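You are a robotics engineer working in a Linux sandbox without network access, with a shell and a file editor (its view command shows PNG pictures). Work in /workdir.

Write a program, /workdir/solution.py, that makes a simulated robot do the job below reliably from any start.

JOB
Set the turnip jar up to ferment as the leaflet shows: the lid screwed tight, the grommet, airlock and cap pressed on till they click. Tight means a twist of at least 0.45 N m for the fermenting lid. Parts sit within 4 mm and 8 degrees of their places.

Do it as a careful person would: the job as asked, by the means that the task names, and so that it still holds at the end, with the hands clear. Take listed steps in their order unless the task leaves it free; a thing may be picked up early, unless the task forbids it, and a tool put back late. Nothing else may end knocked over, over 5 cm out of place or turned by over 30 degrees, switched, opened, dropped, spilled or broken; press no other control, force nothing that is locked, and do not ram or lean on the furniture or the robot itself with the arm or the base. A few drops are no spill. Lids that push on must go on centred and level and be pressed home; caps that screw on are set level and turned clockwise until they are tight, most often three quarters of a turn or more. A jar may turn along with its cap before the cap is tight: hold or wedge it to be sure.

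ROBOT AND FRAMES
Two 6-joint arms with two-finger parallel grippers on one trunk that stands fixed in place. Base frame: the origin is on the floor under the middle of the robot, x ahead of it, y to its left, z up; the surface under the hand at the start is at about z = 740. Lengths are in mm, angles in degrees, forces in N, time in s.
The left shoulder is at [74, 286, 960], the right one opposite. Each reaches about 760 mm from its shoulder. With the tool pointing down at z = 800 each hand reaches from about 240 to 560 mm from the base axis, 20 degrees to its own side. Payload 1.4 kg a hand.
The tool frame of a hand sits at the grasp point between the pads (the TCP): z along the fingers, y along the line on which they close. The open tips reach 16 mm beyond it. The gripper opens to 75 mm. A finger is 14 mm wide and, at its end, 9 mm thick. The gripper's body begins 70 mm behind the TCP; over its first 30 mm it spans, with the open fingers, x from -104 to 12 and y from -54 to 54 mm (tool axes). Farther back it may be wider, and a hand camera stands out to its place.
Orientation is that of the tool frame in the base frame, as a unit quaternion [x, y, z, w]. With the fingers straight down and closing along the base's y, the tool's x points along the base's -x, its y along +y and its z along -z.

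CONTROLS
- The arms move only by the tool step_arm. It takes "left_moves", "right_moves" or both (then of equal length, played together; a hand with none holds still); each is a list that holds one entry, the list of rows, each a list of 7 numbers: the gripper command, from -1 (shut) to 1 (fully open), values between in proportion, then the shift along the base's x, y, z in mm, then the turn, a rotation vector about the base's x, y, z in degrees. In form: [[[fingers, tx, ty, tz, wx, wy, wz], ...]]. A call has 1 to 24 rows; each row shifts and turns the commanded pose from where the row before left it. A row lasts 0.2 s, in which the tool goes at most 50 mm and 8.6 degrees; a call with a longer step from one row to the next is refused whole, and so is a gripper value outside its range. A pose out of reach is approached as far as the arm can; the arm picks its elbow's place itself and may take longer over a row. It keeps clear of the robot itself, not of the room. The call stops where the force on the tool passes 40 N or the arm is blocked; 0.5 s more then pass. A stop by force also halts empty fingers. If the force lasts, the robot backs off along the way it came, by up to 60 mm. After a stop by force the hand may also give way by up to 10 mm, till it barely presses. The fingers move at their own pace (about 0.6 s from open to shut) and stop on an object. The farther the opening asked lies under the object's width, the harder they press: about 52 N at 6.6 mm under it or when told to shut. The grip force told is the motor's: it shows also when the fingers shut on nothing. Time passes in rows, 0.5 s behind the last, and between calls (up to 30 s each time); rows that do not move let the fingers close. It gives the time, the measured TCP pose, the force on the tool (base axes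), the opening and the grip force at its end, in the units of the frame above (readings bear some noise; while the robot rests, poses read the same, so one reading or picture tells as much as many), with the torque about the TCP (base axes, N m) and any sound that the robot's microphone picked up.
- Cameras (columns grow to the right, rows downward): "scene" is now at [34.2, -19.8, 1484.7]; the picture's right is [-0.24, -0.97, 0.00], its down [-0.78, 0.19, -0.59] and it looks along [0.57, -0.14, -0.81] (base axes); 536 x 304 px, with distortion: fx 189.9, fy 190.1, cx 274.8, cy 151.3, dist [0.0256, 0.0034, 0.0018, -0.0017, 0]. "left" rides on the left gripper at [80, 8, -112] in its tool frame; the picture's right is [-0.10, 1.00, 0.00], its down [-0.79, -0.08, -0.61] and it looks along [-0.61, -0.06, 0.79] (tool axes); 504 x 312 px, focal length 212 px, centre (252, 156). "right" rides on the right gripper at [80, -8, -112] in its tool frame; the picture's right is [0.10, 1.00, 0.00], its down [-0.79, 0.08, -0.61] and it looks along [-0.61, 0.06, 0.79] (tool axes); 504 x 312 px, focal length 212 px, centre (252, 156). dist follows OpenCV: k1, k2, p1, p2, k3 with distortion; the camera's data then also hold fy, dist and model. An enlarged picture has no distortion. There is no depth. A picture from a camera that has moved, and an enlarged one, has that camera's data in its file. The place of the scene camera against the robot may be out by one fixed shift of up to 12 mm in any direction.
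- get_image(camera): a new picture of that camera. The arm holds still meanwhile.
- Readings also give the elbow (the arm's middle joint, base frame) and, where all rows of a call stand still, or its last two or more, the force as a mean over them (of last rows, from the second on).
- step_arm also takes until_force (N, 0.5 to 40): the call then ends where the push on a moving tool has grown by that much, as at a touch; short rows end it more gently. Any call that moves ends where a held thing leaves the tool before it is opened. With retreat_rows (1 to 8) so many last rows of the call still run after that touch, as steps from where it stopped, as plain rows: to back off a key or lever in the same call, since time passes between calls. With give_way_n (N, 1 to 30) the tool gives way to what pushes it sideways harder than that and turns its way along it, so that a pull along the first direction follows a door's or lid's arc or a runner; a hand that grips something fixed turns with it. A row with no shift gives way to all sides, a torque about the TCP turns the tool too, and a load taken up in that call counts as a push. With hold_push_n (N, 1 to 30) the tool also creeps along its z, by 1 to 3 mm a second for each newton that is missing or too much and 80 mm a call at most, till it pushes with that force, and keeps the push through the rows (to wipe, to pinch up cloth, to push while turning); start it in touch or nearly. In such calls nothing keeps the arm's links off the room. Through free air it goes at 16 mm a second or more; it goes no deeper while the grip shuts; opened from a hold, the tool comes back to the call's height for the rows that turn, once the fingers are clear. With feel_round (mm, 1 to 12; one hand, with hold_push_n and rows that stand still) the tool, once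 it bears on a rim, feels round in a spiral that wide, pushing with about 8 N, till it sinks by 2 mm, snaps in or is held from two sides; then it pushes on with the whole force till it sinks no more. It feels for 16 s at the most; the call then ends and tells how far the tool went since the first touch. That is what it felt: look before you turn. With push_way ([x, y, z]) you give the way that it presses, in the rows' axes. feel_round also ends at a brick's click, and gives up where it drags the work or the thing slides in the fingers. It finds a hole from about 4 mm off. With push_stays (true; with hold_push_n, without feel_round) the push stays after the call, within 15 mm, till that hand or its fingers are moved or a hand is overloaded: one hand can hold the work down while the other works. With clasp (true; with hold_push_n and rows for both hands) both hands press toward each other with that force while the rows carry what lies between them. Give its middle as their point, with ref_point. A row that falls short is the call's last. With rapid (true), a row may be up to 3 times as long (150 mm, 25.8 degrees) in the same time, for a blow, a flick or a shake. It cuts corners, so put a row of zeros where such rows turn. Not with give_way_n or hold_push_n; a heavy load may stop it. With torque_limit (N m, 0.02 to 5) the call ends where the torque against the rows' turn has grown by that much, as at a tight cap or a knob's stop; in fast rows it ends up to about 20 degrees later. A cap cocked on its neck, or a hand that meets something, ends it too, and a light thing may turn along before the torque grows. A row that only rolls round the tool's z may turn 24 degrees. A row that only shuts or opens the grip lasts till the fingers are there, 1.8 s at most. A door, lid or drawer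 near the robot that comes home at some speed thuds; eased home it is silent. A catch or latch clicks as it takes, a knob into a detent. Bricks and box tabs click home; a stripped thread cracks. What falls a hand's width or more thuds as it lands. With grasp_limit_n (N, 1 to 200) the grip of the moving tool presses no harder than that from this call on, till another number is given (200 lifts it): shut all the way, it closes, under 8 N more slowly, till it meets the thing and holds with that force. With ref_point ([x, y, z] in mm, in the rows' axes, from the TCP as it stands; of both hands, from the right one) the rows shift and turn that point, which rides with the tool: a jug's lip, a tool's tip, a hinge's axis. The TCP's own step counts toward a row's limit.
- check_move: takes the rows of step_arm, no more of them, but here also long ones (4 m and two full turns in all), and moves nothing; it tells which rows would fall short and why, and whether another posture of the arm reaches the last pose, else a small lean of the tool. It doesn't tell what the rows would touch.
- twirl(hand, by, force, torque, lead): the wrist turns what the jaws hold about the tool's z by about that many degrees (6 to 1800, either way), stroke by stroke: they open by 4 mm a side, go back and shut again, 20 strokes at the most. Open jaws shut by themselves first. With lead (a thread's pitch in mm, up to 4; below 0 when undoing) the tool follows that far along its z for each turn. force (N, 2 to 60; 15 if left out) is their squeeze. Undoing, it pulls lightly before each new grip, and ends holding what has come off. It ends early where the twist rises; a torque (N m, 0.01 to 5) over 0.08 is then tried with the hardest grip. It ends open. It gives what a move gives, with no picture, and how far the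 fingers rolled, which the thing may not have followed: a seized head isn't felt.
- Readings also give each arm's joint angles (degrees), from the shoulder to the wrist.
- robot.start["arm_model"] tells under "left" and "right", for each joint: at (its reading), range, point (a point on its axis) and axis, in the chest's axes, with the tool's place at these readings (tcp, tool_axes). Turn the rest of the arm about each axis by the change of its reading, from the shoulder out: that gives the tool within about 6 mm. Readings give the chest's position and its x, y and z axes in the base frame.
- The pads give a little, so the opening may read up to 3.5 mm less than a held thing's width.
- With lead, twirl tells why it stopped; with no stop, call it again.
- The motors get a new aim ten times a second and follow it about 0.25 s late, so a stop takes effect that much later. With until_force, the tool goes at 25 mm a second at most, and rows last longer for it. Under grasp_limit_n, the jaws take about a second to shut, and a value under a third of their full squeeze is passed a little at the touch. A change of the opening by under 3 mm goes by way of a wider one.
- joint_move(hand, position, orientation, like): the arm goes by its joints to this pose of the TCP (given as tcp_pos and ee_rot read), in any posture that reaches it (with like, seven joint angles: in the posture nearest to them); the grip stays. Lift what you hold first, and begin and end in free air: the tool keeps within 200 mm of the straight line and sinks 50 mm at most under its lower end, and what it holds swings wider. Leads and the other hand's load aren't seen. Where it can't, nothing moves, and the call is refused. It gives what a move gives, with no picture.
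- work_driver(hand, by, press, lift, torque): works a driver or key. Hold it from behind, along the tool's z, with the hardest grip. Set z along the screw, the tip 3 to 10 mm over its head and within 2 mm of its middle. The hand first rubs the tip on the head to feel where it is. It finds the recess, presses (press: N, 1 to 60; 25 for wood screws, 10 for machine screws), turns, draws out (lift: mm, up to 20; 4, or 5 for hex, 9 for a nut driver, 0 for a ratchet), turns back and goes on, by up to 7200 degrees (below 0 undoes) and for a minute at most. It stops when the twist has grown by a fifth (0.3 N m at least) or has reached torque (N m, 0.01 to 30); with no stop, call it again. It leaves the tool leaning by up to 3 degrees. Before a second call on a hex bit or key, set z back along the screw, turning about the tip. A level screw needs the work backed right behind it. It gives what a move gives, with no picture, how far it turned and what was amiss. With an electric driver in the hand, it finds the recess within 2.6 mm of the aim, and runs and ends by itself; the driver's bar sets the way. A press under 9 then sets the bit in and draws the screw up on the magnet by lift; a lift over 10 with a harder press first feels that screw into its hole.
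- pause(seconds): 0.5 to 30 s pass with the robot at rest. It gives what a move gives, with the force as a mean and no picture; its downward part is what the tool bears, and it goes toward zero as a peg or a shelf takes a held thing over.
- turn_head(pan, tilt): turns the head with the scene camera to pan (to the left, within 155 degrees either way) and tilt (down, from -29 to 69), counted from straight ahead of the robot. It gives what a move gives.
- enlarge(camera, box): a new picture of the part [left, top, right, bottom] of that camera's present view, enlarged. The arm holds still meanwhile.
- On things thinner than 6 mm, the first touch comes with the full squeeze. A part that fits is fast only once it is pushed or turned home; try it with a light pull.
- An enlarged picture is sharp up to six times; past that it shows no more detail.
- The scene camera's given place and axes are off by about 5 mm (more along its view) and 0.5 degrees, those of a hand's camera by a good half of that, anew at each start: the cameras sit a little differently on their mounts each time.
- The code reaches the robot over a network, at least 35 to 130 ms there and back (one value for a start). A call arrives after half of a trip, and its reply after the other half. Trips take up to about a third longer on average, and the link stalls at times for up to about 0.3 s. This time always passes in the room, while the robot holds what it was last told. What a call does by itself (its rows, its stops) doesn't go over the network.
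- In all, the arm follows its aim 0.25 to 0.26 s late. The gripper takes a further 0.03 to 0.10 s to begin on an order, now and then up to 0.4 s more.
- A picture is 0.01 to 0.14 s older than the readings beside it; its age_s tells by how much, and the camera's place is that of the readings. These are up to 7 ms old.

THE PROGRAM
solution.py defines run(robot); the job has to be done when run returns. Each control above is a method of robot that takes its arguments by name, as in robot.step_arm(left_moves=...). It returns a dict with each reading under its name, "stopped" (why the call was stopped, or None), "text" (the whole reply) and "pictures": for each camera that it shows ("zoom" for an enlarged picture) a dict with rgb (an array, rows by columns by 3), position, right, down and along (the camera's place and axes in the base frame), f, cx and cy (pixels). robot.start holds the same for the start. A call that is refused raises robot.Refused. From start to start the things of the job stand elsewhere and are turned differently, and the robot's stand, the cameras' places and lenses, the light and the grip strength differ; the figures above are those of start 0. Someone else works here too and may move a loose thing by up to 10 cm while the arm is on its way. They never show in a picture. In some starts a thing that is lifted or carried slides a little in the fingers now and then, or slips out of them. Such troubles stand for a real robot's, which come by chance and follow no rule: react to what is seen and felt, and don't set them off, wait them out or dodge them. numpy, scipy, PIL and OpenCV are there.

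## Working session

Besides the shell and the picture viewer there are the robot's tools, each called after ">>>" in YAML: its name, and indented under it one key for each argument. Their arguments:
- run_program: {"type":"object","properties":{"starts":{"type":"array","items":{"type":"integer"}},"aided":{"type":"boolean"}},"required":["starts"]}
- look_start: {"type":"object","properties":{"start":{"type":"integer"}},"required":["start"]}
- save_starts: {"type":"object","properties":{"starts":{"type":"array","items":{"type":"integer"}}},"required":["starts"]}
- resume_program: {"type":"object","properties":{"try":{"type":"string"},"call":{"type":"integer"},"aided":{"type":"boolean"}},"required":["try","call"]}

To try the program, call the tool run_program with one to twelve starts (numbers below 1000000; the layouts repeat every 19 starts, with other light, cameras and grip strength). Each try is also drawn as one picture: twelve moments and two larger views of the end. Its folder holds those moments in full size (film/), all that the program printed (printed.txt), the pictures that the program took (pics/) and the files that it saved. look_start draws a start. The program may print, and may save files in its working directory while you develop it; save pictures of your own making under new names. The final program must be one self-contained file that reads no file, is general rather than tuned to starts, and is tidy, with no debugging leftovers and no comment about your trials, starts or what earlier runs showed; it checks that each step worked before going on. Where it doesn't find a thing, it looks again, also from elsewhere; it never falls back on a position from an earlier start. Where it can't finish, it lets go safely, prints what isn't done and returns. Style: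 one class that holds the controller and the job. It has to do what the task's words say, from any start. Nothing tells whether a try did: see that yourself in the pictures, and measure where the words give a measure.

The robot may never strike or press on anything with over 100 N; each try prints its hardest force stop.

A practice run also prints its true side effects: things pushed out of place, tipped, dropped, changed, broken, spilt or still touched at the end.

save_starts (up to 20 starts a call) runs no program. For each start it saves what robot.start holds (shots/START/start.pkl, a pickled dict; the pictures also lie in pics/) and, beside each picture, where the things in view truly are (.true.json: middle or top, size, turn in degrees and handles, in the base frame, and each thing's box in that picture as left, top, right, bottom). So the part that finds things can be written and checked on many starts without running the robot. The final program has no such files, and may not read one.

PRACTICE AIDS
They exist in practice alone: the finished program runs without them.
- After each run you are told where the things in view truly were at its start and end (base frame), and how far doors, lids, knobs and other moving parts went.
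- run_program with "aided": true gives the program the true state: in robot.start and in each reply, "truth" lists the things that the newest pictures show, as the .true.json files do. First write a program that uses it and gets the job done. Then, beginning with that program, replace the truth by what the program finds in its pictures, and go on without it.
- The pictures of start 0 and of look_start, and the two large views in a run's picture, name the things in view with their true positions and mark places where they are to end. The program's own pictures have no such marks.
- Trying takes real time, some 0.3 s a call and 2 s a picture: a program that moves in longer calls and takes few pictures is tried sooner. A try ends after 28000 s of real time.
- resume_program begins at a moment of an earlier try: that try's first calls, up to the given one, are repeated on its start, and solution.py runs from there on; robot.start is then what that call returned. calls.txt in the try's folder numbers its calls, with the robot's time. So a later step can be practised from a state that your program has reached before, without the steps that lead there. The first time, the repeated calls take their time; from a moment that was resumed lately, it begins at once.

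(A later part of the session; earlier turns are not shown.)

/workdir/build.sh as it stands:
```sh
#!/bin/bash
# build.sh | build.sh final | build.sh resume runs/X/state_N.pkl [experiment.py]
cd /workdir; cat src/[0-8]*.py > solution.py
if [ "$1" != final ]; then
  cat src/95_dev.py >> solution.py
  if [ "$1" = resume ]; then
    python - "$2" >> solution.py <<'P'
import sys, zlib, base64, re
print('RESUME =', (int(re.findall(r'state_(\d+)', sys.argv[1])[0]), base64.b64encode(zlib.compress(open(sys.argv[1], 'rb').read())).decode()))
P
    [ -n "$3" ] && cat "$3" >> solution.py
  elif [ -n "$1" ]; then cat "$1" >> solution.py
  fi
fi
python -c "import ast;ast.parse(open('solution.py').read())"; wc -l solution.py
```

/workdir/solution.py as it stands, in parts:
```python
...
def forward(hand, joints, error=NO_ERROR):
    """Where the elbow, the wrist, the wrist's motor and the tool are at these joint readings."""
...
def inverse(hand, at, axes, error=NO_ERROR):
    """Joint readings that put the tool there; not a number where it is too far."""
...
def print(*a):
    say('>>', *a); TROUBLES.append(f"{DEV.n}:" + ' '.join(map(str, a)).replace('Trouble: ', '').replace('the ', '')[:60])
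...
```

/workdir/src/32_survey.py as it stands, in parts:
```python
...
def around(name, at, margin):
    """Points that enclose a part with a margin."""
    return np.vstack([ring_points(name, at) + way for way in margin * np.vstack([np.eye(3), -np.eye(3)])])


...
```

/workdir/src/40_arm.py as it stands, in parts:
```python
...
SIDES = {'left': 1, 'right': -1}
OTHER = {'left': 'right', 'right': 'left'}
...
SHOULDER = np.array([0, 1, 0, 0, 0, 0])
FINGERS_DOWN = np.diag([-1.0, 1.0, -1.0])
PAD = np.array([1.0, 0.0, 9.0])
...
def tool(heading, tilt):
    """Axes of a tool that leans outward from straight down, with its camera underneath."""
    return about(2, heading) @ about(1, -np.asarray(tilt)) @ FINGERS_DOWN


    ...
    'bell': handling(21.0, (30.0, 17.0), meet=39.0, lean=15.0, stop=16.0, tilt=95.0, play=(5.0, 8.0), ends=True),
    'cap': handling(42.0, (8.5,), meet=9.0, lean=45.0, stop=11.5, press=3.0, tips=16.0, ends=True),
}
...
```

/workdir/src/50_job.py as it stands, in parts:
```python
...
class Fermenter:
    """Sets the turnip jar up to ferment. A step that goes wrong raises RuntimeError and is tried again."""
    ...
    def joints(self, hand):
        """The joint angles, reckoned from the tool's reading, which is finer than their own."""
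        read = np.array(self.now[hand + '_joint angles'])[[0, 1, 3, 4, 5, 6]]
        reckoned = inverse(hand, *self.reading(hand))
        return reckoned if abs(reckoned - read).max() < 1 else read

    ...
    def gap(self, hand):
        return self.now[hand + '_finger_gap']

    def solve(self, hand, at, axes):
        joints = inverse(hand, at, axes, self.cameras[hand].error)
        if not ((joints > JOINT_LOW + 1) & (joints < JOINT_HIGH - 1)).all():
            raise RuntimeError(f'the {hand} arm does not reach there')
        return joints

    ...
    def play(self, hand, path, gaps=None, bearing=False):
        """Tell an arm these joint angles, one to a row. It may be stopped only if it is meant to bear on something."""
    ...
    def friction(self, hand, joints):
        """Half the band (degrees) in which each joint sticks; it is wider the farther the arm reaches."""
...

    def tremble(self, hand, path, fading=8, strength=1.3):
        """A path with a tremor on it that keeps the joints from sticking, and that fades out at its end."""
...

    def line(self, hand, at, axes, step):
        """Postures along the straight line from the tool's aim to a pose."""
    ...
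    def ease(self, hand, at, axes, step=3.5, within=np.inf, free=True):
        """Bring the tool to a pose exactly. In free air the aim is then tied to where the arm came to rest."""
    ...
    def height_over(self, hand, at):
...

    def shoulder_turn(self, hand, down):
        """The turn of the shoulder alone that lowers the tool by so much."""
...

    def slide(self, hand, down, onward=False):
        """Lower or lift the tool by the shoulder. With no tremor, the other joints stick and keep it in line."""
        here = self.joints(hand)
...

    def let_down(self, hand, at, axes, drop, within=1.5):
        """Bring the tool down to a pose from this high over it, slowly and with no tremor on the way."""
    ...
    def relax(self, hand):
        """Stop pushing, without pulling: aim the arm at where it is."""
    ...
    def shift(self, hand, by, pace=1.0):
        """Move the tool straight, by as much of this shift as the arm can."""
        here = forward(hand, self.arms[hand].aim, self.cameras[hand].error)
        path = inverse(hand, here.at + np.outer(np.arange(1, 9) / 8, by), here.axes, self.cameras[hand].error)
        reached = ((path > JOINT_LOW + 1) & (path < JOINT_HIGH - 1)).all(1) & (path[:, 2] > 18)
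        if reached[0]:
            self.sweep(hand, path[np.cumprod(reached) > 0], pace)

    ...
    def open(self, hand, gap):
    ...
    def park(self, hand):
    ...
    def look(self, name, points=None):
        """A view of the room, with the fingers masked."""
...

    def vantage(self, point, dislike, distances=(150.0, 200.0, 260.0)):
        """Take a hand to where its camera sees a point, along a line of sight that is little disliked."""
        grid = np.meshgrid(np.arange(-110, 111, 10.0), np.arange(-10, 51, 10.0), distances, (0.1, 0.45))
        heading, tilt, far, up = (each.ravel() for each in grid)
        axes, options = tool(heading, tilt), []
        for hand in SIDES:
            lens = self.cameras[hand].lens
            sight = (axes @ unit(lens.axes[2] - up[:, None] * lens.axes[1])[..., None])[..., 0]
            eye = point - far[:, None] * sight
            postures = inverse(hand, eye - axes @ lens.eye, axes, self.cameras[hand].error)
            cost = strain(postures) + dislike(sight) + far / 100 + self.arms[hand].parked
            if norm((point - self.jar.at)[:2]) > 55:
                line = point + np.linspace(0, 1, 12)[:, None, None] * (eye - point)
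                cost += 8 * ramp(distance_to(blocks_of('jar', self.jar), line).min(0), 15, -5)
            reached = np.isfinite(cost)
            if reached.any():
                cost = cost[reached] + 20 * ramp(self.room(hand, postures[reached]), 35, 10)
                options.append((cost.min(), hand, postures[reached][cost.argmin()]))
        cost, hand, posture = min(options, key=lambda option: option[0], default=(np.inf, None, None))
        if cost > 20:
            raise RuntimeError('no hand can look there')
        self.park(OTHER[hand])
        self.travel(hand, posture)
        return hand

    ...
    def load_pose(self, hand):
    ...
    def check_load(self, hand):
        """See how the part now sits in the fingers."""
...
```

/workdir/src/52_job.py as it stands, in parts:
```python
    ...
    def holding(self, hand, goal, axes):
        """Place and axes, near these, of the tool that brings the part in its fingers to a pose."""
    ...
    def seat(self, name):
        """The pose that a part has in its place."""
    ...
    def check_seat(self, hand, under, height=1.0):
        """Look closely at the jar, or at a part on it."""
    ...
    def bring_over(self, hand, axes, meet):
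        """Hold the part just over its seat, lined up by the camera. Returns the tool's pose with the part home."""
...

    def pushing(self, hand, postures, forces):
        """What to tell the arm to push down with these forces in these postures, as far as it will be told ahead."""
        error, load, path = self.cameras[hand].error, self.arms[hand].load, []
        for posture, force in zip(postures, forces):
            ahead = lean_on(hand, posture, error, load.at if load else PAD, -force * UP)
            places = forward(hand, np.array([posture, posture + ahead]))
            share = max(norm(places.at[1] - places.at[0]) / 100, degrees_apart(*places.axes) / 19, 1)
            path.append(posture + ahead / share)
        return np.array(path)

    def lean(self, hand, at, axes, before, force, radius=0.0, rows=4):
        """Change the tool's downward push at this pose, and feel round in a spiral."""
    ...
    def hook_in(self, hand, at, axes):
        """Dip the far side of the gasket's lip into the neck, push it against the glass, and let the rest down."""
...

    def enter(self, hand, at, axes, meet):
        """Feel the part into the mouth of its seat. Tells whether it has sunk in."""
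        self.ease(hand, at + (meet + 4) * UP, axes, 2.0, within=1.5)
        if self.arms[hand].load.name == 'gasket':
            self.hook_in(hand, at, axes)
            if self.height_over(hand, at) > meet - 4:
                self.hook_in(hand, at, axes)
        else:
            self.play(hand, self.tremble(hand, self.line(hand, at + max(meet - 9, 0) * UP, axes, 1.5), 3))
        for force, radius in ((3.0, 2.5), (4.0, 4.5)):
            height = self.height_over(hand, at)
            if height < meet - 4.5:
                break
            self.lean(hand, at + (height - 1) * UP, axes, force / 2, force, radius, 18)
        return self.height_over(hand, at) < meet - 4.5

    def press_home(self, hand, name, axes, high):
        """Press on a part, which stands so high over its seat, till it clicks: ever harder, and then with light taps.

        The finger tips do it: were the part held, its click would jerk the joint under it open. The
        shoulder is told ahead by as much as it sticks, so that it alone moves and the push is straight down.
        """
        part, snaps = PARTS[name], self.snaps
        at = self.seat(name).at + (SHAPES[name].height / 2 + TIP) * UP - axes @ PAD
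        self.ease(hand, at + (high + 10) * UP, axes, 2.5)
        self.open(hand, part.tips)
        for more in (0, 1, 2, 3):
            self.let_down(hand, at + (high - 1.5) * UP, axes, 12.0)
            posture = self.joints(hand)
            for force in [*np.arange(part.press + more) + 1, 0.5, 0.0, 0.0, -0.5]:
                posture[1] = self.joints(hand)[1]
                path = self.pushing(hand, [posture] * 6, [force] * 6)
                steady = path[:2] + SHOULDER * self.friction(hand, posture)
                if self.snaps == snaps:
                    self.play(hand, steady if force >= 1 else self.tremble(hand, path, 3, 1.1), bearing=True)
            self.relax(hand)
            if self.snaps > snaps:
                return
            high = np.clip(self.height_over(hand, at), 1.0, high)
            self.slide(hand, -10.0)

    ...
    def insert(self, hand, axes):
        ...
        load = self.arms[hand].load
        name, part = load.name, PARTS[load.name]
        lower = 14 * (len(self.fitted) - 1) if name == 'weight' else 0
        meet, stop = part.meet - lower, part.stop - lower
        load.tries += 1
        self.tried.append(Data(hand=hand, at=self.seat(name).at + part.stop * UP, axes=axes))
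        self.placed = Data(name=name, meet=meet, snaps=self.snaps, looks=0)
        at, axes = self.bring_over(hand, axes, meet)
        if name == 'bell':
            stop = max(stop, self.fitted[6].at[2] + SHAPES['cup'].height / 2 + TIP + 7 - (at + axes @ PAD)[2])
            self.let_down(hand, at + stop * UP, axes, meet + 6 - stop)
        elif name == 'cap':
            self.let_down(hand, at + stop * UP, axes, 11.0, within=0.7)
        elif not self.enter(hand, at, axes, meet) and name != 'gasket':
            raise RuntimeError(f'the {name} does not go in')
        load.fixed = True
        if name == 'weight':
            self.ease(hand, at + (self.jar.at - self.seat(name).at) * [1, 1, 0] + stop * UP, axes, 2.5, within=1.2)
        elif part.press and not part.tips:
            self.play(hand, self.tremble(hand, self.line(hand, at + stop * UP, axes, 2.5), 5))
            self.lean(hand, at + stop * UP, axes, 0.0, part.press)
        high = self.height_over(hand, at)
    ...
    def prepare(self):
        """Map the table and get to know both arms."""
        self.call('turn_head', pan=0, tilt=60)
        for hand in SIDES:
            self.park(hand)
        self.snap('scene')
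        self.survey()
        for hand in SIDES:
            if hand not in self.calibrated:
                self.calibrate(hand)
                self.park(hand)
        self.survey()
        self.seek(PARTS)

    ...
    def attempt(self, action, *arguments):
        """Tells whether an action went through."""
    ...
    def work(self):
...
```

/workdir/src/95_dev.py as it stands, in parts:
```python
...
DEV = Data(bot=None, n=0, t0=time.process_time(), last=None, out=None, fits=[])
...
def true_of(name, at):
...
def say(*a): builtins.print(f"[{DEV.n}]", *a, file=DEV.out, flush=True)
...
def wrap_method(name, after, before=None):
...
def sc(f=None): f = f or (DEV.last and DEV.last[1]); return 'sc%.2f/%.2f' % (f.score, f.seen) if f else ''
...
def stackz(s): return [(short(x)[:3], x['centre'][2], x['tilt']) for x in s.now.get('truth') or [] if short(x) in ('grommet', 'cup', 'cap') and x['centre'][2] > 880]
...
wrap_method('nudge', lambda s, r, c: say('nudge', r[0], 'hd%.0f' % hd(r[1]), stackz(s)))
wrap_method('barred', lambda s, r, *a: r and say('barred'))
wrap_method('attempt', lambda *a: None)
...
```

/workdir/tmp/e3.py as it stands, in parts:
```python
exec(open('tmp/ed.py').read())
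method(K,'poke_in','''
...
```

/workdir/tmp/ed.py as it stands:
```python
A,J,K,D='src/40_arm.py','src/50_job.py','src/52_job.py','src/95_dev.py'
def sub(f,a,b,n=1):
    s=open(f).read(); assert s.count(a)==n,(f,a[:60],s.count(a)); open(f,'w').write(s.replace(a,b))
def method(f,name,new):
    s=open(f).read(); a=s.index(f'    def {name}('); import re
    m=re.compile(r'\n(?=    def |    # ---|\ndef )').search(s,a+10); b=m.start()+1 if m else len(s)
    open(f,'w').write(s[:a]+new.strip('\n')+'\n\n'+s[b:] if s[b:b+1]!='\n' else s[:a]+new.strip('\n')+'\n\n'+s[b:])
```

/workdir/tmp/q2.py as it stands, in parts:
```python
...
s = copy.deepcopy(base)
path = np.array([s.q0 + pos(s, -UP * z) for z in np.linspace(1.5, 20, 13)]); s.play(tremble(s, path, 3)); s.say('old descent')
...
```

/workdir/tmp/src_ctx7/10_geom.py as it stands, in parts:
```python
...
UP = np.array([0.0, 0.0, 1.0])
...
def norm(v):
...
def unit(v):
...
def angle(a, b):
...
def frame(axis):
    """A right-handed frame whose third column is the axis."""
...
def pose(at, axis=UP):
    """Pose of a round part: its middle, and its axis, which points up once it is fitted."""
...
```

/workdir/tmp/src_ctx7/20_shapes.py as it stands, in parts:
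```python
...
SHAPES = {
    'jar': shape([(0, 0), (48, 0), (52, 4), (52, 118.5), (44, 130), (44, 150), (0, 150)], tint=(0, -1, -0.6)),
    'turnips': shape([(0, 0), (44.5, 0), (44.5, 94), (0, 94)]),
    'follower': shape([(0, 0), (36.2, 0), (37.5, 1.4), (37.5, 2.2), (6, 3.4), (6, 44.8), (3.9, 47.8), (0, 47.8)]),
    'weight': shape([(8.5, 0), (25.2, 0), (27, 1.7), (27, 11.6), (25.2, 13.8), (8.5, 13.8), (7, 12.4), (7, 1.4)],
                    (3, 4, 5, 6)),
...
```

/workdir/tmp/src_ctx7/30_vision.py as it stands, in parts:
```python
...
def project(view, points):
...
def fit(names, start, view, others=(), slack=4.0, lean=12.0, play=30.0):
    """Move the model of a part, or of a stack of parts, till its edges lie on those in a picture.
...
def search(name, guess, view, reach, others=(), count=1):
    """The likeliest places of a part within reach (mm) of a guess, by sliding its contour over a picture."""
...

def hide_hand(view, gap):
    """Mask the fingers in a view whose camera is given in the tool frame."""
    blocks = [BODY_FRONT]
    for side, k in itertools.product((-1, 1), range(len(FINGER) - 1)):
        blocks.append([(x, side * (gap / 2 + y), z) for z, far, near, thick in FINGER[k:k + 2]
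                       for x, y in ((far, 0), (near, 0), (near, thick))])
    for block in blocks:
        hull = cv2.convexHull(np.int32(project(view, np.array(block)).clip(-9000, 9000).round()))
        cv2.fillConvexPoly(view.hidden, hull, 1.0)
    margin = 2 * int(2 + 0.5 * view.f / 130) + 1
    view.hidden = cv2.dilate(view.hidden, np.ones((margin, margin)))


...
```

```bash
cd /workdir && cat > tmp/e.py <<'E'
exec(open('tmp/ed.py').read())
sub(J,"(path[:, 2] > 18)","(path[:, 2] > 24)")
sub(J,"def vantage(self, point, dislike, distances=(150.0, 200.0, 260.0)):","def vantage(self, point, dislike, distances=(150.0, 200.0, 260.0), hands=tuple(SIDES)):")
sub(J,"""        for hand in SIDES:
            lens = self.cameras[hand].lens
            sight =""","""        for hand in hands:
            lens = self.cameras[hand].lens
            sight =""")
sub(J,"""            raise RuntimeError('no hand can look there')
        self.park(OTHER[hand])
""","""            raise RuntimeError('no hand can look there')
        if OTHER[hand] in hands:
            self.park(OTHER[hand])
""")
sub(K,"""    def pushing(self""",'''    def sight_across(self, hand):
        """Have the other hand see how the held cap stands over the cup, as one camera tells distance poorly."""
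        load, here, held, cup = self.arms[hand].load, self.tool(hand), self.load_pose(hand), self.under('cap')
        ahead = unit(np.cross(here.axes[:, 1], UP))
        dislike = lambda sight: 20 * (sight @ ahead) ** 2 + 8 * (sight[:, 2] + 0.4) ** 2
        other = self.vantage(held.at - 20 * UP, dislike, (200.0, 250.0, 300.0), [OTHER[hand]])
        view = self.look(other, np.vstack([around('cap', held, 14.0), around('cup', cup, 12.0)]))
        by = search('cap', held, view, 16.0)[0].at - held.at
        hide_hand(view, self.gap(hand), Data(at=here.at + by, axes=here.axes))
        cap = fit('cap', pose(held.at + by, held.axis), view, (), 4.0, 3.0, 8.0)
        under = fit('cup', pose(cup.at + cap.at - held.at, cup.axis), view, [('cap', cap)], 4.0, 2.0, 3.0)
        across, rim = unit(np.cross(UP, cap.at - view.eye)), SHAPES['cup'].height / 2
        miss = (cap.at - under.at - rim * under.axis - (held.at - cup.at - rim * cup.axis)) @ across / (ahead @ across)
        if min(cap.score, under.score) < 0.55 or abs(miss) > 4:
            raise RuntimeError('the cap is not to be seen from the side')
        load.at = load.at + miss * ahead @ here.axes

    def pushing(self''')
sub('src/30_vision.py','''def hide_hand(view, gap):
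    """Mask the fingers in a view whose camera is given in the tool frame."""''','''def hide_hand(view, gap, tool=Data(at=np.zeros(3), axes=np.eye(3))):
    """Mask the fingers of a tool in a view; with no tool, the camera is given in the tool frame."""''')
sub('src/30_vision.py',"""        hull = cv2.convexHull(np.int32(project(view, np.array(block)).clip(-9000, 9000).round()))
""","""        hull = cv2.convexHull(np.int32(project(view, tool.at + block @ tool.axes.T).clip(-9000, 9000).round()))
""")
method(K,'enter','''
    def enter(self, hand, at, axes, meet):
        """Feel the part into the mouth of its seat. Tells whether it has sunk in."""
        name = self.arms[hand].load.name
        if name == 'cap':
            self.let_down(hand, at + 2 * UP, axes, meet + 8, within=0.7)
        else:
            self.ease(hand, at + (meet + 4) * UP, axes, 2.0, within=1.5)
        if name == 'gasket':
            self.hook_in(hand, at, axes)
            if self.height_over(hand, at) > meet - 4:
                self.hook_in(hand, at, axes)
        elif name != 'cap':
            self.play(hand, self.tremble(hand, self.line(hand, at + max(meet - 9, 0) * UP, axes, 1.5), 3))
        for force, radius in ((1.3, 1.2), (1.3, 2.5)) if name == 'cap' else ((3.0, 2.5), (4.0, 4.5)):
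            height = self.height_over(hand, at)
            if height < meet - 4.5:
                break
            self.lean(hand, at + (height - 1) * UP, axes, force / 2, force, radius, 18)
        return self.height_over(hand, at) < meet - 4.5
''')
sub(K,"""        if name == 'bell':
            stop = max""","""        if name == 'cap' and self.attempt(self.sight_across, hand):
            at, axes = self.holding(hand, self.seat(name), axes)
        if name == 'bell':
            stop = max""")
sub(K,"""        elif name == 'cap':
            self.let_down(hand, at + stop * UP, axes, 11.0, within=0.7)
""","")
sub(K,"""        if name == 'cap':
            (hand, axes), high""","""        if name == 'cap' and self.snaps == self.placed.snaps:
            (hand, axes), high""")
sub(A,"meet=9.0, lean=45.0, stop=11.5, press=3.0, tips=16.0","meet=9.0, lean=45.0, press=3.0, tilt=45.0, tips=16.0")
sub(D,"wrap_method('barred'","""def b_across(s, h): DEV.was = s.arms[h].load.at.copy()
def a_across(s, r, h):
    t, c = true_of('cap', s.tool(h).at), true_of('cup', s.tool(h).at); T = s.tool(h)
    say('across', [sc(f) for f in DEV.fits], 'miss', T.axes @ (s.arms[h].load.at - DEV.was), 'rel', s.load_pose(h).at - s.seat('cap').at, 'true', t.at - c.at if t and c else '')
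wrap_method('sight_across', a_across, b_across)
wrap_method('barred'""")
E
python tmp/e.py && cat > tmp/xs.py <<'E'
_insert = Fermenter.insert
def insert(self, hand, axes):
    if self.arms[hand].load.name != 'cap' or getattr(self, 'poked', 0): return _insert(self, hand, axes)
    self.poked = 1
    t0 = time.time()
    for k in range(7):
        say('X trial', k)
        if k == 0: at, axes = self.bring_over(hand, axes, 9.0)
        else:
            self.ease(hand, at + 20 * UP, axes, 2.0); self.check_load(hand); self.check_seat(hand, self.under('cap'))
        self.attempt(self.sight_across, hand)
        at, axes = self.holding(hand, self.seat('cap'), axes)
        ok = self.enter(hand, at, axes, 9.0); say('X entered', ok, stackz(self))
        if self.snaps > 2 or self.clicks < 2 or time.time() - t0 > 600: raise SystemExit
        self.relax(hand); self.slide(hand, -16.0)
    return _insert(self, hand, axes)
Fermenter.insert = insert
def experiment(b):
    try: b.work()
    except SystemExit: pass
E
./build.sh resume runs/046_start63/state_313.pkl tmp/xs.py; grep -n "^Data\|^from\|^import" src/10_geom.py
```

```text
2500 solution.py
1:import itertools
2:from types import SimpleNamespace as Data
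4:import cv2
5:import numpy as np
6:from scipy.spatial.transform import Rotation
```

>>> resume_program:
  try: "046_start63"
  call: 313
  aided: true

```text
start 63: the program ran to its end; ended at 987 s after 158 calls; force stops 0; side effects: pj cap is still touched; picture: runs/049_start63/film.png
truly, at the start (base frame, mm): turnip jar middle [407.0, 32.0, 815.0], turned -81.0 degrees; pickle follower middle [366.0, 247.0, 772.0], turned -155.0 degrees; stoneware weight middle [507.0, 360.0, 755.0], turned -103.0 degrees; stoneware weight middle [309.0, 343.0, 747.0], turned 90.0 degrees; jar gasket middle [548.0, 224.0, 761.0], turned -88.0 degrees; airlock bell middle [319.0, -250.0, 757.0], turned 129.0 degrees; fermenting lid middle [567.0, -146.0, 766.0], turned -5.0 degrees; lid grommet middle [381.0, -104.0, 758.0], turned -91.0 degrees; airlock cup middle [607.0, -283.0, 782.0], turned -83.0 degrees; airlock cap middle [448.0, -335.0, 752.0], turned -151.0 degrees; grey fermenting board middle [482.0, -197.0, 754.0], turned -87.0 degrees; white fermenting board middle [491.0, 277.0, 748.0], turned -88.0 degrees
truly, at the end (base frame, mm): turnip jar middle [405.0, 36.0, 815.0], turned -93.0 degrees; pickle follower middle [403.0, 16.0, 862.0], turned 164.0 degrees; stoneware weight middle [404.0, 16.0, 849.0], turned -155.0 degrees; stoneware weight middle [404.0, 16.0, 863.0], turned 79.0 degrees; jar gasket middle [404.0, 15.0, 888.0], turned -134.0 degrees; airlock bell middle [402.0, 14.0, 952.0], turned 119.0 degrees; fermenting lid middle [404.0, 15.0, 895.0], turned -172.0 degrees; lid grommet middle [404.0, 14.0, 915.0], turned -101.0 degrees; airlock cup middle [403.0, 14.0, 941.0], turned -43.0 degrees; airlock cap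 middle [403.0, 14.0, 975.0], turned -23.0 degrees; grey fermenting board middle [482.0, -197.0, 754.0], turned -87.0 degrees; white fermenting board middle [491.0, 277.0, 748.0], turned -88.0 degrees; fermenting leaflet middle [770.0, -30.0, 873.0], turned -82.0 degrees
```

```bash
cd /workdir; grep -n "step 8" -A100 runs/049_start63/dev.txt | cut -d- -f2- | cut -c1-200; grep -c . runs/049_start63/dev.txt; grep HEARD runs/049_start63/dev.txt
```

```text
-- step 8 cap 881s cpu20
[432] inspect cap sc0.92/1.00 [ 446.4 -347.6  748. ] T13.1 err[ -1.6 -12.6  -4. ] T13 y-151
[432] pick cap hd-90 right L2 a0 r0 tilt25 cost-0.7 to hd40 
[436] inspect cap sc0.94/1.00 [ 446.3 -348.9  748.8] T13.3 err[ -1.7 -13.9  -3.2] T13 y-151
[439] grasp cap gap 41.1 [-0.8 -0.1  0.1] [-1.4, -1.0, -0.3]
[441] load sc0.95/0.68 n1 gap 41.1 [ 1.3 -0.5  9.1] phi25 [ 444.9 -349.1  792.6] T14.8 err[ -2.1 -14.1  -2.4] T15 y-152
[441] onward right L2 a0 r0 tilt25 cost1.7 to hd40 
[441] X trial 0
[444] sight lid sc0.88/0.87 [402.8   7.6 896. ] T0.7 err[-1.2 -7.4  1. ] T0 y-172
[447] load sc0.90/0.69 n1 gap 41.1 [1.9 1.1 9. ] phi25 [400.6   6.  985.2] T1.2 err[-0.4 -7.   0.2] T1 y-23
[448] refit cup sc0.75/0.61 [402.6   7.9 939.8] T2.9 err[-1.4 -7.1 -0.2] T0 y-43 
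[449] vantage left [ 316.2  111.7 1089.3]
[450] across ['sc0.81/0.69', 'sc0.66/0.79'] miss [-1.5 -1.3 -0. ] rel [-2.5 -1.6 13.6] true [-3. -2. 45.]
[454]   slide 14.2 cap [ 0.1 -0.9  7.3] [-2.0, -1.7, 0.2] true [-1. -1. 40.]
[455]   slide 5.3 cap [ 0.4 -1.   5.7] [-1.7, -0.8, 1.6] true [ 0. -1. 38.]
[456]   lean 1.3 1.2 [-0.1 -0.6 -2.6] [1.3, 1.7, 0.3] [401.6   5.9 974.1] T2.5 err[-2.4 -8.1  0.1] T2 y-22
[456] enter True [-0.1 -0.6  2. ] 9.0
[456] X entered True [('gro', 914.0, 0), ('cup', 940.0, 0), ('cap', 974.0, 2)]
[458]   slide -16.0 cap [-0.1 -1.7 18.3] [4.0, 2.8, 0.5] true [-1. -1. 50.]
[458] X trial 1
[460] load sc0.90/0.68 n1 gap 41.1 [1.9 0.5 9.1] phi25 [405.8   8.6 995.4] T4.0 err[-0.2 -7.4 -0.6] T4 y-22
[461] refit cup sc0.75/0.82 [402.5   7.4 939.6] T1.0 err[-1.5 -7.6 -0.4] T0 y-43 
[462] vantage left [ 322.   108.6 1094.4]
[463] across ['sc0.88/0.67', 'sc0.74/0.92'] miss [-1.  -0.8 -0. ] rel [ 2.1  1.1 23.4] true [ 2.  1. 55.]
[468]   slide 8.2 cap [-2.1 -1.6 10.5] [-2.1, -1.1, -0.2] true [-2. -2. 43.]
[469] HEARD pop [-2.9, -1.6, 1.7]
[469]   slide 8.5 cap [-0.8 -0.8  7.8] [-2.9, -1.6, 1.7] true [-2. -1. 40.]
[470]   lean 1.3 1.2 [-2.3 -1.7 -0.3] [-0.5, 0.0, -0.5] [400.1   4.9 978.4] T0.5 err[-1.9 -8.1 -0.6] T0 y-23
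[471]   lean 1.3 2.5 [-1.2 -1.1 -2.5] [1.3, 0.4, 0.3] [401.2   5.7 974.9] T0.7 err[-1.8 -8.3 -0.1] T0 y-23
[471] enter True [-1.2 -1.1  3. ] 9.0
[471] X entered True [('gro', 915.0, 1), ('cup', 941.0, 1), ('cap', 975.0, 0)]
[471] END cpu26
83
[351] HEARD snap [-4.4, -3.2, 2.6]
[393] HEARD snap [-2.0, -1.9, 5.0]
[469] HEARD pop [-2.9, -1.6, 1.7]
```

```bash
cd /workdir && cat > tmp/q.py <<'E'
import pickle,numpy as np,sys,glob
sys.path.insert(0,'.')
import solution as S
import __main__
np.set_printoptions(precision=2,suppress=True,linewidth=200)
run,a,b,hand=sys.argv[1],int(sys.argv[2]),int(sys.argv[3]),sys.argv[4]
L=pickle.load(open(f'runs/{run}/log.pkl','rb')); f=L['first']
st=pickle.load(open(sorted(glob.glob(f'runs/{run}/state_*.pkl'))[-1],'rb'))
err=st['cameras'][hand].error
from scipy.spatial.transform import Rotation as R
prev=None
for n in range(a,b+1):
    c,k,r=L['log'][n-f-1]
    if hand+'_moves' not in k: continue
    q=S.inverse(hand,np.array(r[hand+'_tcp_pos']),R.from_quat(r[hand+'_ee_rot']).as_matrix())
    T=S.forward(hand,q,err)
    print(n,len(k[hand+'_moves'][0]),T.at+T.axes@S.PAD,q,'dq',q-prev if prev is not None else '',r[hand+'_force']); prev=q
print(st['arms'][hand].friction)
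E
python tmp/q.py 049_start63 445 471 right
```

```text
445 13 [ 403.15    7.34 1004.23] [39.98 31.58 57.93 65.63 84.84 -1.06] dq  [1.9, 0.5, 1.1]
446 15 [402.17   6.03 985.4 ] [39.98 30.81 63.32 61.66 85.16 -0.23] dq [-0.01 -0.77  5.38 -3.97  0.32  0.83] [-0.2, -1.0, -1.9]
451 16 [405.     8.04 994.05] [39.82 26.8  68.85 55.7  84.7  -0.71] dq [-0.16 -4.01  5.53 -5.96 -0.47 -0.48] [0.7, 0.2, -0.3]
452 11 [403.58   7.73 992.51] [39.92 26.68 69.29 55.61 84.84 -0.39] dq [ 0.1  -0.12  0.45 -0.09  0.14  0.32] [0.3, 0.1, -1.3]
453 10 [403.9    6.8  992.68] [39.89 26.69 69.19 55.79 85.   -0.58] dq [-0.03  0.01 -0.1   0.19  0.17 -0.19] [-0.7, -0.2, -0.2]
454 9 [404.93   6.94 979.67] [39.84 28.41 69.03 55.89 85.04 -0.66] dq [-0.05  1.72 -0.15  0.1   0.03 -0.08] [-2.0, -1.7, 0.2]
455 9 [405.23   6.82 978.03] [39.83 28.55 69.15 55.77 85.12 -0.58] dq [-0.01  0.14  0.12 -0.13  0.08  0.07] [-1.7, -0.8, 1.6]
456 22 [404.73   7.17 974.37] [39.87 29.23 68.74 56.2  84.94 -0.87] dq [ 0.03  0.68 -0.41  0.43 -0.18 -0.29] [1.3, 1.7, 0.3]
457 3 [405.15   6.98 974.5 ] [39.78 29.13 68.9  56.01 84.88 -0.78] dq [-0.08 -0.1   0.16 -0.19 -0.07  0.09] [-0.8, -0.3, 0.8]
458 9 [404.78   6.16 990.82] [39.72 26.98 69.09 55.85 84.84 -0.79] dq [-0.06 -2.15  0.19 -0.16 -0.04 -0.01] [4.0, 2.8, 0.5]
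459 14 [407.02   9.03 995.75] [39.89 29.25 64.23 59.38 85.03 -0.89] dq [ 0.17  2.26 -4.87  3.53  0.2  -0.1 ] [2.5, 2.4, 2.1]
464 12 [403.79   6.81 988.9 ] [39.96 29.83 64.4  60.24 85.19 -0.54] dq [0.07 0.58 0.17 0.86 0.15 0.35] [1.9, 0.5, 0.3]
465 11 [402.49   6.71 987.93] [40.18 29.33 65.41 59.59 85.51 -0.65] dq [ 0.22 -0.5   1.01 -0.66  0.32 -0.11] [0.6, -0.2, -0.2]
466 11 [406.51   9.33 996.09] [39.98 29.52 63.64 59.94 85.14 -0.69] dq [-0.2   0.19 -1.77  0.36 -0.37 -0.04] [0.9, 1.0, 1.0]
467 12 [402.47   6.29 986.38] [40.11 29.44 65.53 59.57 85.4  -0.7 ] dq [ 0.13 -0.08  1.89 -0.37  0.27 -0.02] [1.3, 0.3, 0.7]
468 9 [402.62   6.44 982.66] [40.14 29.98 65.41 59.67 85.48 -0.67] dq [ 0.03  0.54 -0.12  0.11  0.08  0.03] [-2.1, -1.1, -0.2]
469 9 [403.88   7.22 979.99] [40.08 30.56 65.05 59.68 85.4  -0.68] dq [-0.06  0.59 -0.36  0.01 -0.09 -0.01] [-2.9, -1.6, 1.7]
470 22 [402.37   6.21 978.57] [40.16 31.74 63.16 61.8  85.53 -0.72] dq [ 0.08  1.17 -1.89  2.12  0.14 -0.03] [-0.5, 0.0, -0.5]
471 22 [403.46   6.91 975.07] [40.09 31.91 63.72 61.04 85.45 -0.51] dq [-0.07  0.17  0.56 -0.76 -0.08  0.21] [1.3, 0.4, 0.3]
[0.49 1.42 1.21 1.24 1.02 0.91]
```

```bash
cd /workdir && cat > tmp/e.py <<'E'
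exec(open('tmp/ed.py').read())
method(J,'let_down','''
    def creep(self, hand, at):
        """Bring the pads to a place to within half a millimetre: three joints are told on till each slips to its angle."""
        arm, error, told = self.arms[hand], self.cameras[hand].error, np.zeros(6)
        for _ in range(40):
            here = self.joints(hand)
            places = forward(hand, here + 0.01 * np.vstack([np.zeros(6), CREEPING]), error)
            pads = places.at + places.axes @ PAD
            levers, miss = (pads[1:] - pads[0]) / 0.01, (at - pads[0])
            if norm(miss[:2]) < 0.5 and abs(miss[2]) < 1.5:
                return
            lack = np.linalg.solve(levers.T, miss)
            lack = (lack * (abs(lack) * np.linalg.norm(levers, axis=1) > [0.3, 1.0, 0.3])) @ CREEPING
            way, band = np.sign(lack), self.friction(hand, here)
            step = way * (np.maximum(0.8 * abs(lack), 0.15 * band) + band * (way * told < 0))
            told = np.where(way == 0, told, way)
            self.play(hand, np.linspace(arm.aim, arm.aim + step, 4)[1:])
        raise RuntimeError(f'the {hand} arm does not come to rest in line')

    def let_down(self, hand, at, axes, clear):
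        """Bring the tool to a pose, slowly and with no tremor. It is lined up this high over it, clear of all."""
        posture, error = self.solve(hand, at, axes), self.cameras[hand].error
        over, near = (forward(hand, posture - self.shoulder_turn(hand, up), error) for up in (clear + 8, clear))
        self.ease(hand, over.at, over.axes, 2.0, within=3.0)
        self.creep(hand, near.at + near.axes @ PAD)
        self.slide(hand, clear, onward=True)
''')
sub(A,"FINGERS_DOWN = ","CREEPING = np.eye(6)[[0, 1, 3]]\nFINGERS_DOWN = ")
sub(K,"self.let_down(hand, at + 2 * UP, axes, meet + 8, within=0.7)","self.let_down(hand, at + 2 * UP, axes, meet + 1)")
sub(K,"self.let_down(hand, at + (high - 1.5) * UP, axes, 12.0)","self.let_down(hand, at + (high - 1.5) * UP, axes, 5.0)")
sub(K,"self.let_down(hand, at + stop * UP, axes, meet + 6 - stop)","self.let_down(hand, at + stop * UP, axes, meet + 3 - stop)")
sub(D,"wrap_method('barred'","""def b_creep(s, h, at): DEV.track = []; DEV.goal = (h, at)
def c_track(s, *a, **k):
    if getattr(DEV, 'goal', None): T = s.tool(DEV.goal[0]); DEV.track.append(T.at + T.axes @ PAD - DEV.goal[1])
def a_creep(s, r, h, at):
    c_track(s); DEV.goal = None; t = np.array(DEV.track); say('  creep', len(t) - 1, 'from', t[0], 'to', t[-1], 'lowest %.1f' % t[:, 2].min())
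wrap_method('creep', a_creep, b_creep); wrap_method('play', lambda *a, **k: None, c_track)
wrap_method('barred'""")
E
python tmp/e.py && ./build.sh resume runs/046_start63/state_313.pkl tmp/xs.py
```

```text
2523 solution.py
```

>>> resume_program:
  try: "046_start63"
  call: 313
  aided: true

```text
start 63: the program ran to its end; ended at 1348 s after 420 calls; force stops 0; side effects: none; picture: runs/050_start63/film.png
truly, at the start (base frame, mm): turnip jar middle [407.0, 32.0, 815.0], turned -81.0 degrees; pickle follower middle [366.0, 247.0, 772.0], turned -155.0 degrees; stoneware weight middle [507.0, 360.0, 755.0], turned -103.0 degrees; stoneware weight middle [309.0, 343.0, 747.0], turned 90.0 degrees; jar gasket middle [548.0, 224.0, 761.0], turned -88.0 degrees; airlock bell middle [319.0, -250.0, 757.0], turned 129.0 degrees; fermenting lid middle [567.0, -146.0, 766.0], turned -5.0 degrees; lid grommet middle [381.0, -104.0, 758.0], turned -91.0 degrees; airlock cup middle [607.0, -283.0, 782.0], turned -83.0 degrees; airlock cap middle [448.0, -335.0, 752.0], turned -151.0 degrees; grey fermenting board middle [482.0, -197.0, 754.0], turned -87.0 degrees; white fermenting board middle [491.0, 277.0, 748.0], turned -88.0 degrees
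truly, at the end (base frame, mm): turnip jar middle [405.0, 36.0, 815.0], turned -93.0 degrees; pickle follower middle [403.0, 16.0, 862.0], turned 164.0 degrees; stoneware weight middle [404.0, 16.0, 849.0], turned -155.0 degrees; stoneware weight middle [404.0, 16.0, 863.0], turned 79.0 degrees; jar gasket middle [404.0, 15.0, 888.0], turned -134.0 degrees; airlock bell middle [403.0, 13.0, 951.0], turned 118.0 degrees; fermenting lid middle [404.0, 15.0, 895.0], turned -172.0 degrees; lid grommet middle [404.0, 15.0, 914.0], turned -101.0 degrees; airlock cup middle [404.0, 15.0, 940.0], turned -43.0 degrees; airlock cap middle [404.0, 15.0, 973.0], turned -31.0 degrees; white fermenting board middle [491.0, 277.0, 748.0], turned -88.0 degrees
556:right arm does not come to rest in line | 649:right arm does not come to rest in line | 668:cap has not gone home | 733:The jar is set up.
```

```bash
cd /workdir && grep -E "creep|slide|HEARD|across|X |RAISE|press_home|lean|confirm|step" runs/050_start63/dev.txt | cut -c1-170; python tmp/q.py 050_start63 516 540 right | cut -c1-130
```

```text
[315] --- step 5 grommet 652s cpu0
[349]   creep 4 from [0.3 0.7 9.5] to [ 0.1 -0.2 -1.2] lowest -1.2
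[350]   slide 5.0 tips [-0.3  0.5  0.2] [-2.4, -1.6, 0.4] true [ 0.  0. 20.]
[354] HEARD snap [-1.9, -2.4, 3.8]
[355] press_home grommet high1.8 clicks 1 [('gro', 914.0, 0)]
[357] confirm grommet sc0.93/0.90 off [ 0.4  0.1 -0.8] [403.4   8.6 913.5] T0.5 err[-0.6 -6.4 -0.5] T0 y-101
[357] --- step 6 cup 734s cpu7
[390]   creep 4 from [-0.7 -1.5  5.8] to [-0.3  0.  -1. ] lowest -1.0
[391]   slide 5.0 tips [ 0.2  1.  10.5] [0.2, -0.2, 2.5] true [ 0.  0. 46.]
[395] HEARD snap [-2.0, -3.7, 4.1]
[396] press_home cup high10.8 clicks 2 [('gro', 914.0, 0), ('cup', 940.0, 0)]
[398] confirm cup sc0.81/0.98 off [ 0.6 -0.2 -1.1] [403.8   8.4 939.4] T1.0 err[-0.2 -6.6 -0.6] T0 y-43
[398] --- step 7 bell 813s cpu11
[461]   creep 39 from [-2.6 -1.3 10.6] to [ 0.5 -0.   0.2] lowest -2.7
[462]   slide 16.9 bell [ 0.4 -1.1 41.3] [-2.1, -0.9, 1.2] true [-1. -1. 53.]
[466] confirm bell sc0.78/0.95 off [-0.3 -0.5 -0.6] [404.5   6.9 950.2] T0.9 err[ 1.5 -6.1 -0.8] T0 y118
[466] --- step 8 cap 920s cpu17
[481] X trial 0
[490] across ['sc0.84/0.57', 'sc0.72/0.80'] miss [-1.1 -0.9 -0. ] rel [-2.4 -1.3 15.4] true [-2. -1. 48.]
[505]   creep 14 from [-1.7 -0.   9.8] to [-0.2  0.4  1.3] lowest -3.3
[506]   slide 10.0 cap [-1.7  0.2 13.2] [1.1, 0.5, -0.2] true [-1.  0. 45.]
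[507]   lean 1.3 1.2 [-0.5 -1.3 -1.5] [-0.9, -0.8, -1.2] [402.5   5.  983. ] T0.9 err[-1.5 -8.   0. ] T0 y-30
[508]   lean 1.3 2.5 [ 0.4 -0.9 -2.8] [-1.4, -2.0, -1.5] [403.4   5.4 979.2] T1.0 err[-0.6 -8.6  0.2] T1 y-30
[508] X entered False [('gro', 914.0, 0), ('cup', 940.0, 0), ('cap', 979.0, 1)]
[510]   slide -16.0 cap [ 0.3 -2.3 23. ] [2.8, 2.6, -0.1] true [ 0. -2. 55.]
[510] X trial 1
[515] across ['sc0.85/0.55', 'sc0.70/0.89'] miss [-1.3 -1.1  0. ] rel [ 2.3  0.3 21.5] true [ 2.  0. 54.]
[556] RAISE creep RuntimeError('the right arm does not come to rest in line') sc0.70/0.89
[560] --- step 8 cap 1072s cpu22
[578] across ['sc0.84/0.57', 'sc0.69/0.78'] miss [-1.  -0.9 -0. ] rel [-0.9  0.7 15. ] true [-1.  0. 47.]
[582]   creep 3 from [-0.3  1.1 11.2] to [0.2 0.4 0.4] lowest 0.4
[583]   slide 10.0 cap [-0.2  0.2  7.7] [-0.1, -0.5, 3.2] true [-1.  1. 41.]
[584]   lean 1.3 1.2 [ 0.5 -1.3 -4.4] [-0.6, -2.1, -1.1] [403.1   5.9 974.4] T0.9 err[-0.9 -8.1 -0.6] T1 y-30
[598]   creep 7 from [-1.1 -1.3  3.5] to [ 0.2 -0.5 -1.5] lowest -2.3
[599]   slide 5.0 tips [-0.1 -0.6  3.1] [0.6, 0.1, -0.1] true [ 0.  0. 33.]
[608]   slide -10.0 tips [ 0.3  1.3 12.4] [0.9, 0.5, -2.0] true [ 0.  0. 33.]
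[649] RAISE creep RuntimeError('the right arm does not come to rest in line') sc0.89/1.00
[654] --- step 8 cap 1216s cpu27
[668] confirm cap sc0.91/1.00 off [ 1.  -0.9  0.5] [406.3   6.1 975.1] T0.4 err[ 2.3 -8.9  2.1] T0 y-30
[668] RAISE step RuntimeError('the cap has not gone home') sc0.91/1.00
[670] --- step 8 cap 1238s cpu30
[699] across ['sc0.88/0.52', 'sc0.79/0.88'] miss [-1.   0.8 -0. ] rel [ 0.6  1.5 19.6] true [ 1.  1. 52.]
[704]   creep 4 from [-0.6  1.7  7.7] to [-0.4 -0.3  0.6] lowest 0.6
[705]   slide 10.0 cap [-0.4 -0.5  0.2] [-2.2, 2.9, 1.5] true [ 0.  0. 34.]
[716]   creep 4 from [-1.2 -0.8  7.7] to [-0.   0.1  0.9] lowest 0.9
[717]   slide 5.0 tips [0.1 0.2 1.2] [-0.6, 1.1, 1.1] true [ 0.  0. 33.]
[722] HEARD snap [0.9, -1.6, -0.8]
[723] press_home cap high1.0 clicks 3 [('gro', 914.0, 0), ('cup', 940.0, 0), ('cap', 973.0, 0)]
[725] confirm cap sc0.91/1.00 off [ 1.7 -1.7  0.6] [405.9   7.1 974.7] T0.4 err[ 1.9 -7.9  1.7] T0 y-31
516 13 [403.63   7.66 987.44] [42.54 28.65 66.72 58.05 91.72 -0.92] dq  [0.5, 0.9, -1.1]
517 3 [404.34   6.75 987.55] [42.35 28.58 66.81 57.99 91.53 -1.07] dq [-0.19 -0.07  0.09 -0.06 -0.19 -0.15] [-0.3, -0.6, -0.7]
518 3 [404.34   6.85 987.55] [42.36 28.6  66.78 58.   91.53 -1.06] dq [ 0.01  0.02 -0.03  0.01  0.    0.01] [0.4, 0.3, -0.2]
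519 3 [404.36   6.95 987.56] [42.43 28.54 66.9  57.87 91.73 -0.93] dq [ 0.07 -0.06  0.12 -0.13  0.2   0.13] [-3.6, -1.7, -3.2]
520 3 [404.05   7.25 987.47] [42.48 28.53 66.93 57.84 91.76 -0.88] dq [ 0.06 -0.01  0.04 -0.03  0.03  0.05] [-0.9, -0.6, 0.6]
521 3 [404.56   6.74 987.36] [42.39 28.53 66.95 57.82 91.71 -0.97] dq [-0.09  0.    0.02 -0.02 -0.04 -0.08] [-3.1, -2.1, -2.2]
522 3 [403.11   8.47 987.13] [42.67 28.69 66.72 58.02 91.75 -0.91] dq [ 0.28  0.16 -0.24  0.2   0.04  0.05] [-1.4, -1.4, 0.7]
523 3 [404.65   6.53 986.64] [42.34 28.63 66.92 57.88 91.66 -0.95] dq [-0.33 -0.06  0.2  -0.14 -0.09 -0.04] [-2.9, -2.3, 0.5]
524 3 [403.33   8.6  980.96] [42.65 29.41 66.81 57.95 91.7  -0.97] dq [ 0.31  0.78 -0.11  0.07  0.03 -0.02] [-2.5, -4.0, -1.4]
525 3 [405.08   6.96 981.46] [42.33 29.47 66.6  58.09 91.64 -0.9 ] dq [-0.31  0.06 -0.21  0.14 -0.06  0.07] [-3.2, -2.7, -2.7]
526 3 [403.65   8.31 981.8 ] [42.56 29.27 66.88 57.86 91.62 -0.93] dq [ 0.23 -0.21  0.28 -0.22 -0.02 -0.03] [1.6, 1.6, 0.6]
527 3 [405.3    6.66 981.89] [42.3  29.35 66.72 57.98 91.67 -0.94] dq [-0.26  0.08 -0.16  0.12  0.05 -0.01] [0.5, -0.3, -2.0]
528 3 [403.76   8.41 982.21] [42.62 29.25 66.84 57.86 91.79 -0.91] dq [ 0.32 -0.11  0.12 -0.12  0.12  0.03] [1.5, 1.3, -0.7]
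529 3 [405.32   6.48 982.85] [42.27 29.07 67.01 57.73 91.63 -0.97] dq [-0.35 -0.18  0.17 -0.14 -0.16 -0.05] [5.0, 4.9, 1.7]
530 3 [404.08   8.13 983.56] [42.5  29.09 66.83 57.85 91.57 -0.99] dq [ 0.23  0.02 -0.19  0.12 -0.06 -0.02] [3.5, 3.2, 0.8]
531 3 [405.43   6.4  984.09] [42.23 28.92 67.01 57.71 91.53 -1.03] dq [-0.27 -0.17  0.18 -0.13 -0.03 -0.05] [2.6, 3.5, 0.8]
532 3 [403.8    8.13 984.77] [42.58 28.99 66.72 57.98 91.77 -0.84] dq [ 0.35  0.07 -0.28  0.27  0.24  0.19] [0.7, 1.5, -1.1]
533 3 [405.54   6.59 984.87] [42.28 29.05 66.61 58.01 91.66 -1.01] dq [-0.3   0.06 -0.11  0.03 -0.11 -0.17] [2.4, 2.7, 0.6]
534 3 [403.7    7.73 984.87] [42.55 28.9  66.83 57.96 91.76 -0.87] dq [ 0.27 -0.15  0.22 -0.06  0.1   0.14] [3.6, 2.5, 1.0]
535 3 [404.93   5.88 984.95] [42.29 28.97 66.67 58.18 91.73 -1.01] dq [-0.26  0.07 -0.16  0.22 -0.02 -0.14] [3.4, 4.3, -0.8]
536 3 [403.38   8.03 984.65] [42.59 29.02 66.67 58.11 91.71 -0.93] dq [ 0.3   0.05  0.   -0.06 -0.02  0.09] [-2.1, -3.0, -1.4]
537 3 [405.03   6.28 984.44] [42.32 29.05 66.67 58.1  91.75 -0.99] dq [-0.27  0.03  0.   -0.01  0.03 -0.06] [2.5, 3.2, 1.5]
538 3 [403.79   7.62 984.55] [42.52 29.01 66.71 58.07 91.7  -0.89] dq [ 0.19 -0.03  0.03 -0.03 -0.04  0.09] [1.9, 1.8, 2.0]
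539 3 [405.03   6.29 984.55] [42.28 29.02 66.69 58.08 91.66 -0.86] dq [-0.24  0.01 -0.02  0.01 -0.05  0.03] [1.4, 1.7, -0.2]
540 3 [403.58   7.83 984.16] [42.51 28.96 66.89 57.92 91.57 -0.98] dq [ 0.23 -0.07  0.2  -0.17 -0.08 -0.12] [0.7, 1.1, 0.7]
[0.49 1.42 1.21 1.24 1.02 0.91]
```

```bash
cd /workdir && cat > tmp/e.py <<'E'
exec(open('tmp/ed.py').read())
method(J,'creep','''
    def creep(self, hand, at):
        """Bring the pads down to a place, finely: three joints are told on, step by step, till each slips there."""
        arm, error = self.arms[hand], self.cameras[hand].error
        for within in np.linspace(0.45, 1.4, 40):
            here = self.joints(hand)
            places = forward(hand, here + 0.01 * np.vstack([np.zeros(6), CREEPING]), error)
            pads = places.at + places.axes @ PAD
            levers, miss = (pads[1:] - pads[0]) / 0.01, at - pads[0]
            if norm(miss[:2]) < within and miss[2] > -1.5:
                return
            lack = np.linalg.solve(levers.T, miss + 2 * max(norm(miss[:2]) - within, 0) * UP)
            lack[1] = max(lack[1], 0)
            lack = lack * (abs(lack) * np.linalg.norm(levers, axis=1) > 0.3) @ CREEPING
            step = np.sign(lack) * np.maximum(0.6 * abs(lack), 0.15 * self.friction(hand, here))
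            self.play(hand, np.linspace(arm.aim, arm.aim + step, 4)[1:])
        raise RuntimeError(f'the {hand} arm does not come to rest in line')
''')
sub(J,"(clear + 8, clear)","(clear + 10, clear)")
sub(K,"self.let_down(hand, at + 2 * UP, axes, meet + 1)","self.let_down(hand, at + 2.5 * UP, axes, meet + 1)")
sub(K,"self.let_down(hand, at + (high - 1.5) * UP, axes, 5.0)","self.let_down(hand, at + (high - 1.5) * UP, axes, 5.5)")
E
python tmp/e.py && ./build.sh resume runs/046_start63/state_313.pkl tmp/xs.py
```

```text
2522 solution.py
```

>>> resume_program:
  try: "046_start63"
  call: 313
  aided: true

```text
start 63: the program ran to its end; ended at 1507 s after 491 calls; force stops 0; side effects: none; picture: runs/051_start63/film.png
truly, at the start (base frame, mm): turnip jar middle [407.0, 32.0, 815.0], turned -81.0 degrees; pickle follower middle [366.0, 247.0, 772.0], turned -155.0 degrees; stoneware weight middle [507.0, 360.0, 755.0], turned -103.0 degrees; stoneware weight middle [309.0, 343.0, 747.0], turned 90.0 degrees; jar gasket middle [548.0, 224.0, 761.0], turned -88.0 degrees; airlock bell middle [319.0, -250.0, 757.0], turned 129.0 degrees; fermenting lid middle [567.0, -146.0, 766.0], turned -5.0 degrees; lid grommet middle [381.0, -104.0, 758.0], turned -91.0 degrees; airlock cup middle [607.0, -283.0, 782.0], turned -83.0 degrees; airlock cap middle [448.0, -335.0, 752.0], turned -151.0 degrees; grey fermenting board middle [482.0, -197.0, 754.0], turned -87.0 degrees; white fermenting board middle [491.0, 277.0, 748.0], turned -88.0 degrees
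truly, at the end (base frame, mm): turnip jar middle [405.0, 36.0, 815.0], turned -93.0 degrees; pickle follower middle [403.0, 16.0, 862.0], turned 164.0 degrees; stoneware weight middle [404.0, 16.0, 849.0], turned -155.0 degrees; stoneware weight middle [404.0, 16.0, 863.0], turned 79.0 degrees; jar gasket middle [404.0, 15.0, 888.0], turned -134.0 degrees; airlock bell middle [403.0, 14.0, 951.0], turned 118.0 degrees; fermenting lid middle [404.0, 15.0, 895.0], turned -172.0 degrees; lid grommet middle [404.0, 15.0, 914.0], turned -91.0 degrees; airlock cup middle [404.0, 15.0, 940.0], turned -43.0 degrees; airlock cap middle [404.0, 15.0, 973.0], turned -29.0 degrees; white fermenting board middle [491.0, 277.0, 748.0], turned -88.0 degrees
721:cap has not gone home | 804:The jar is set up.
```

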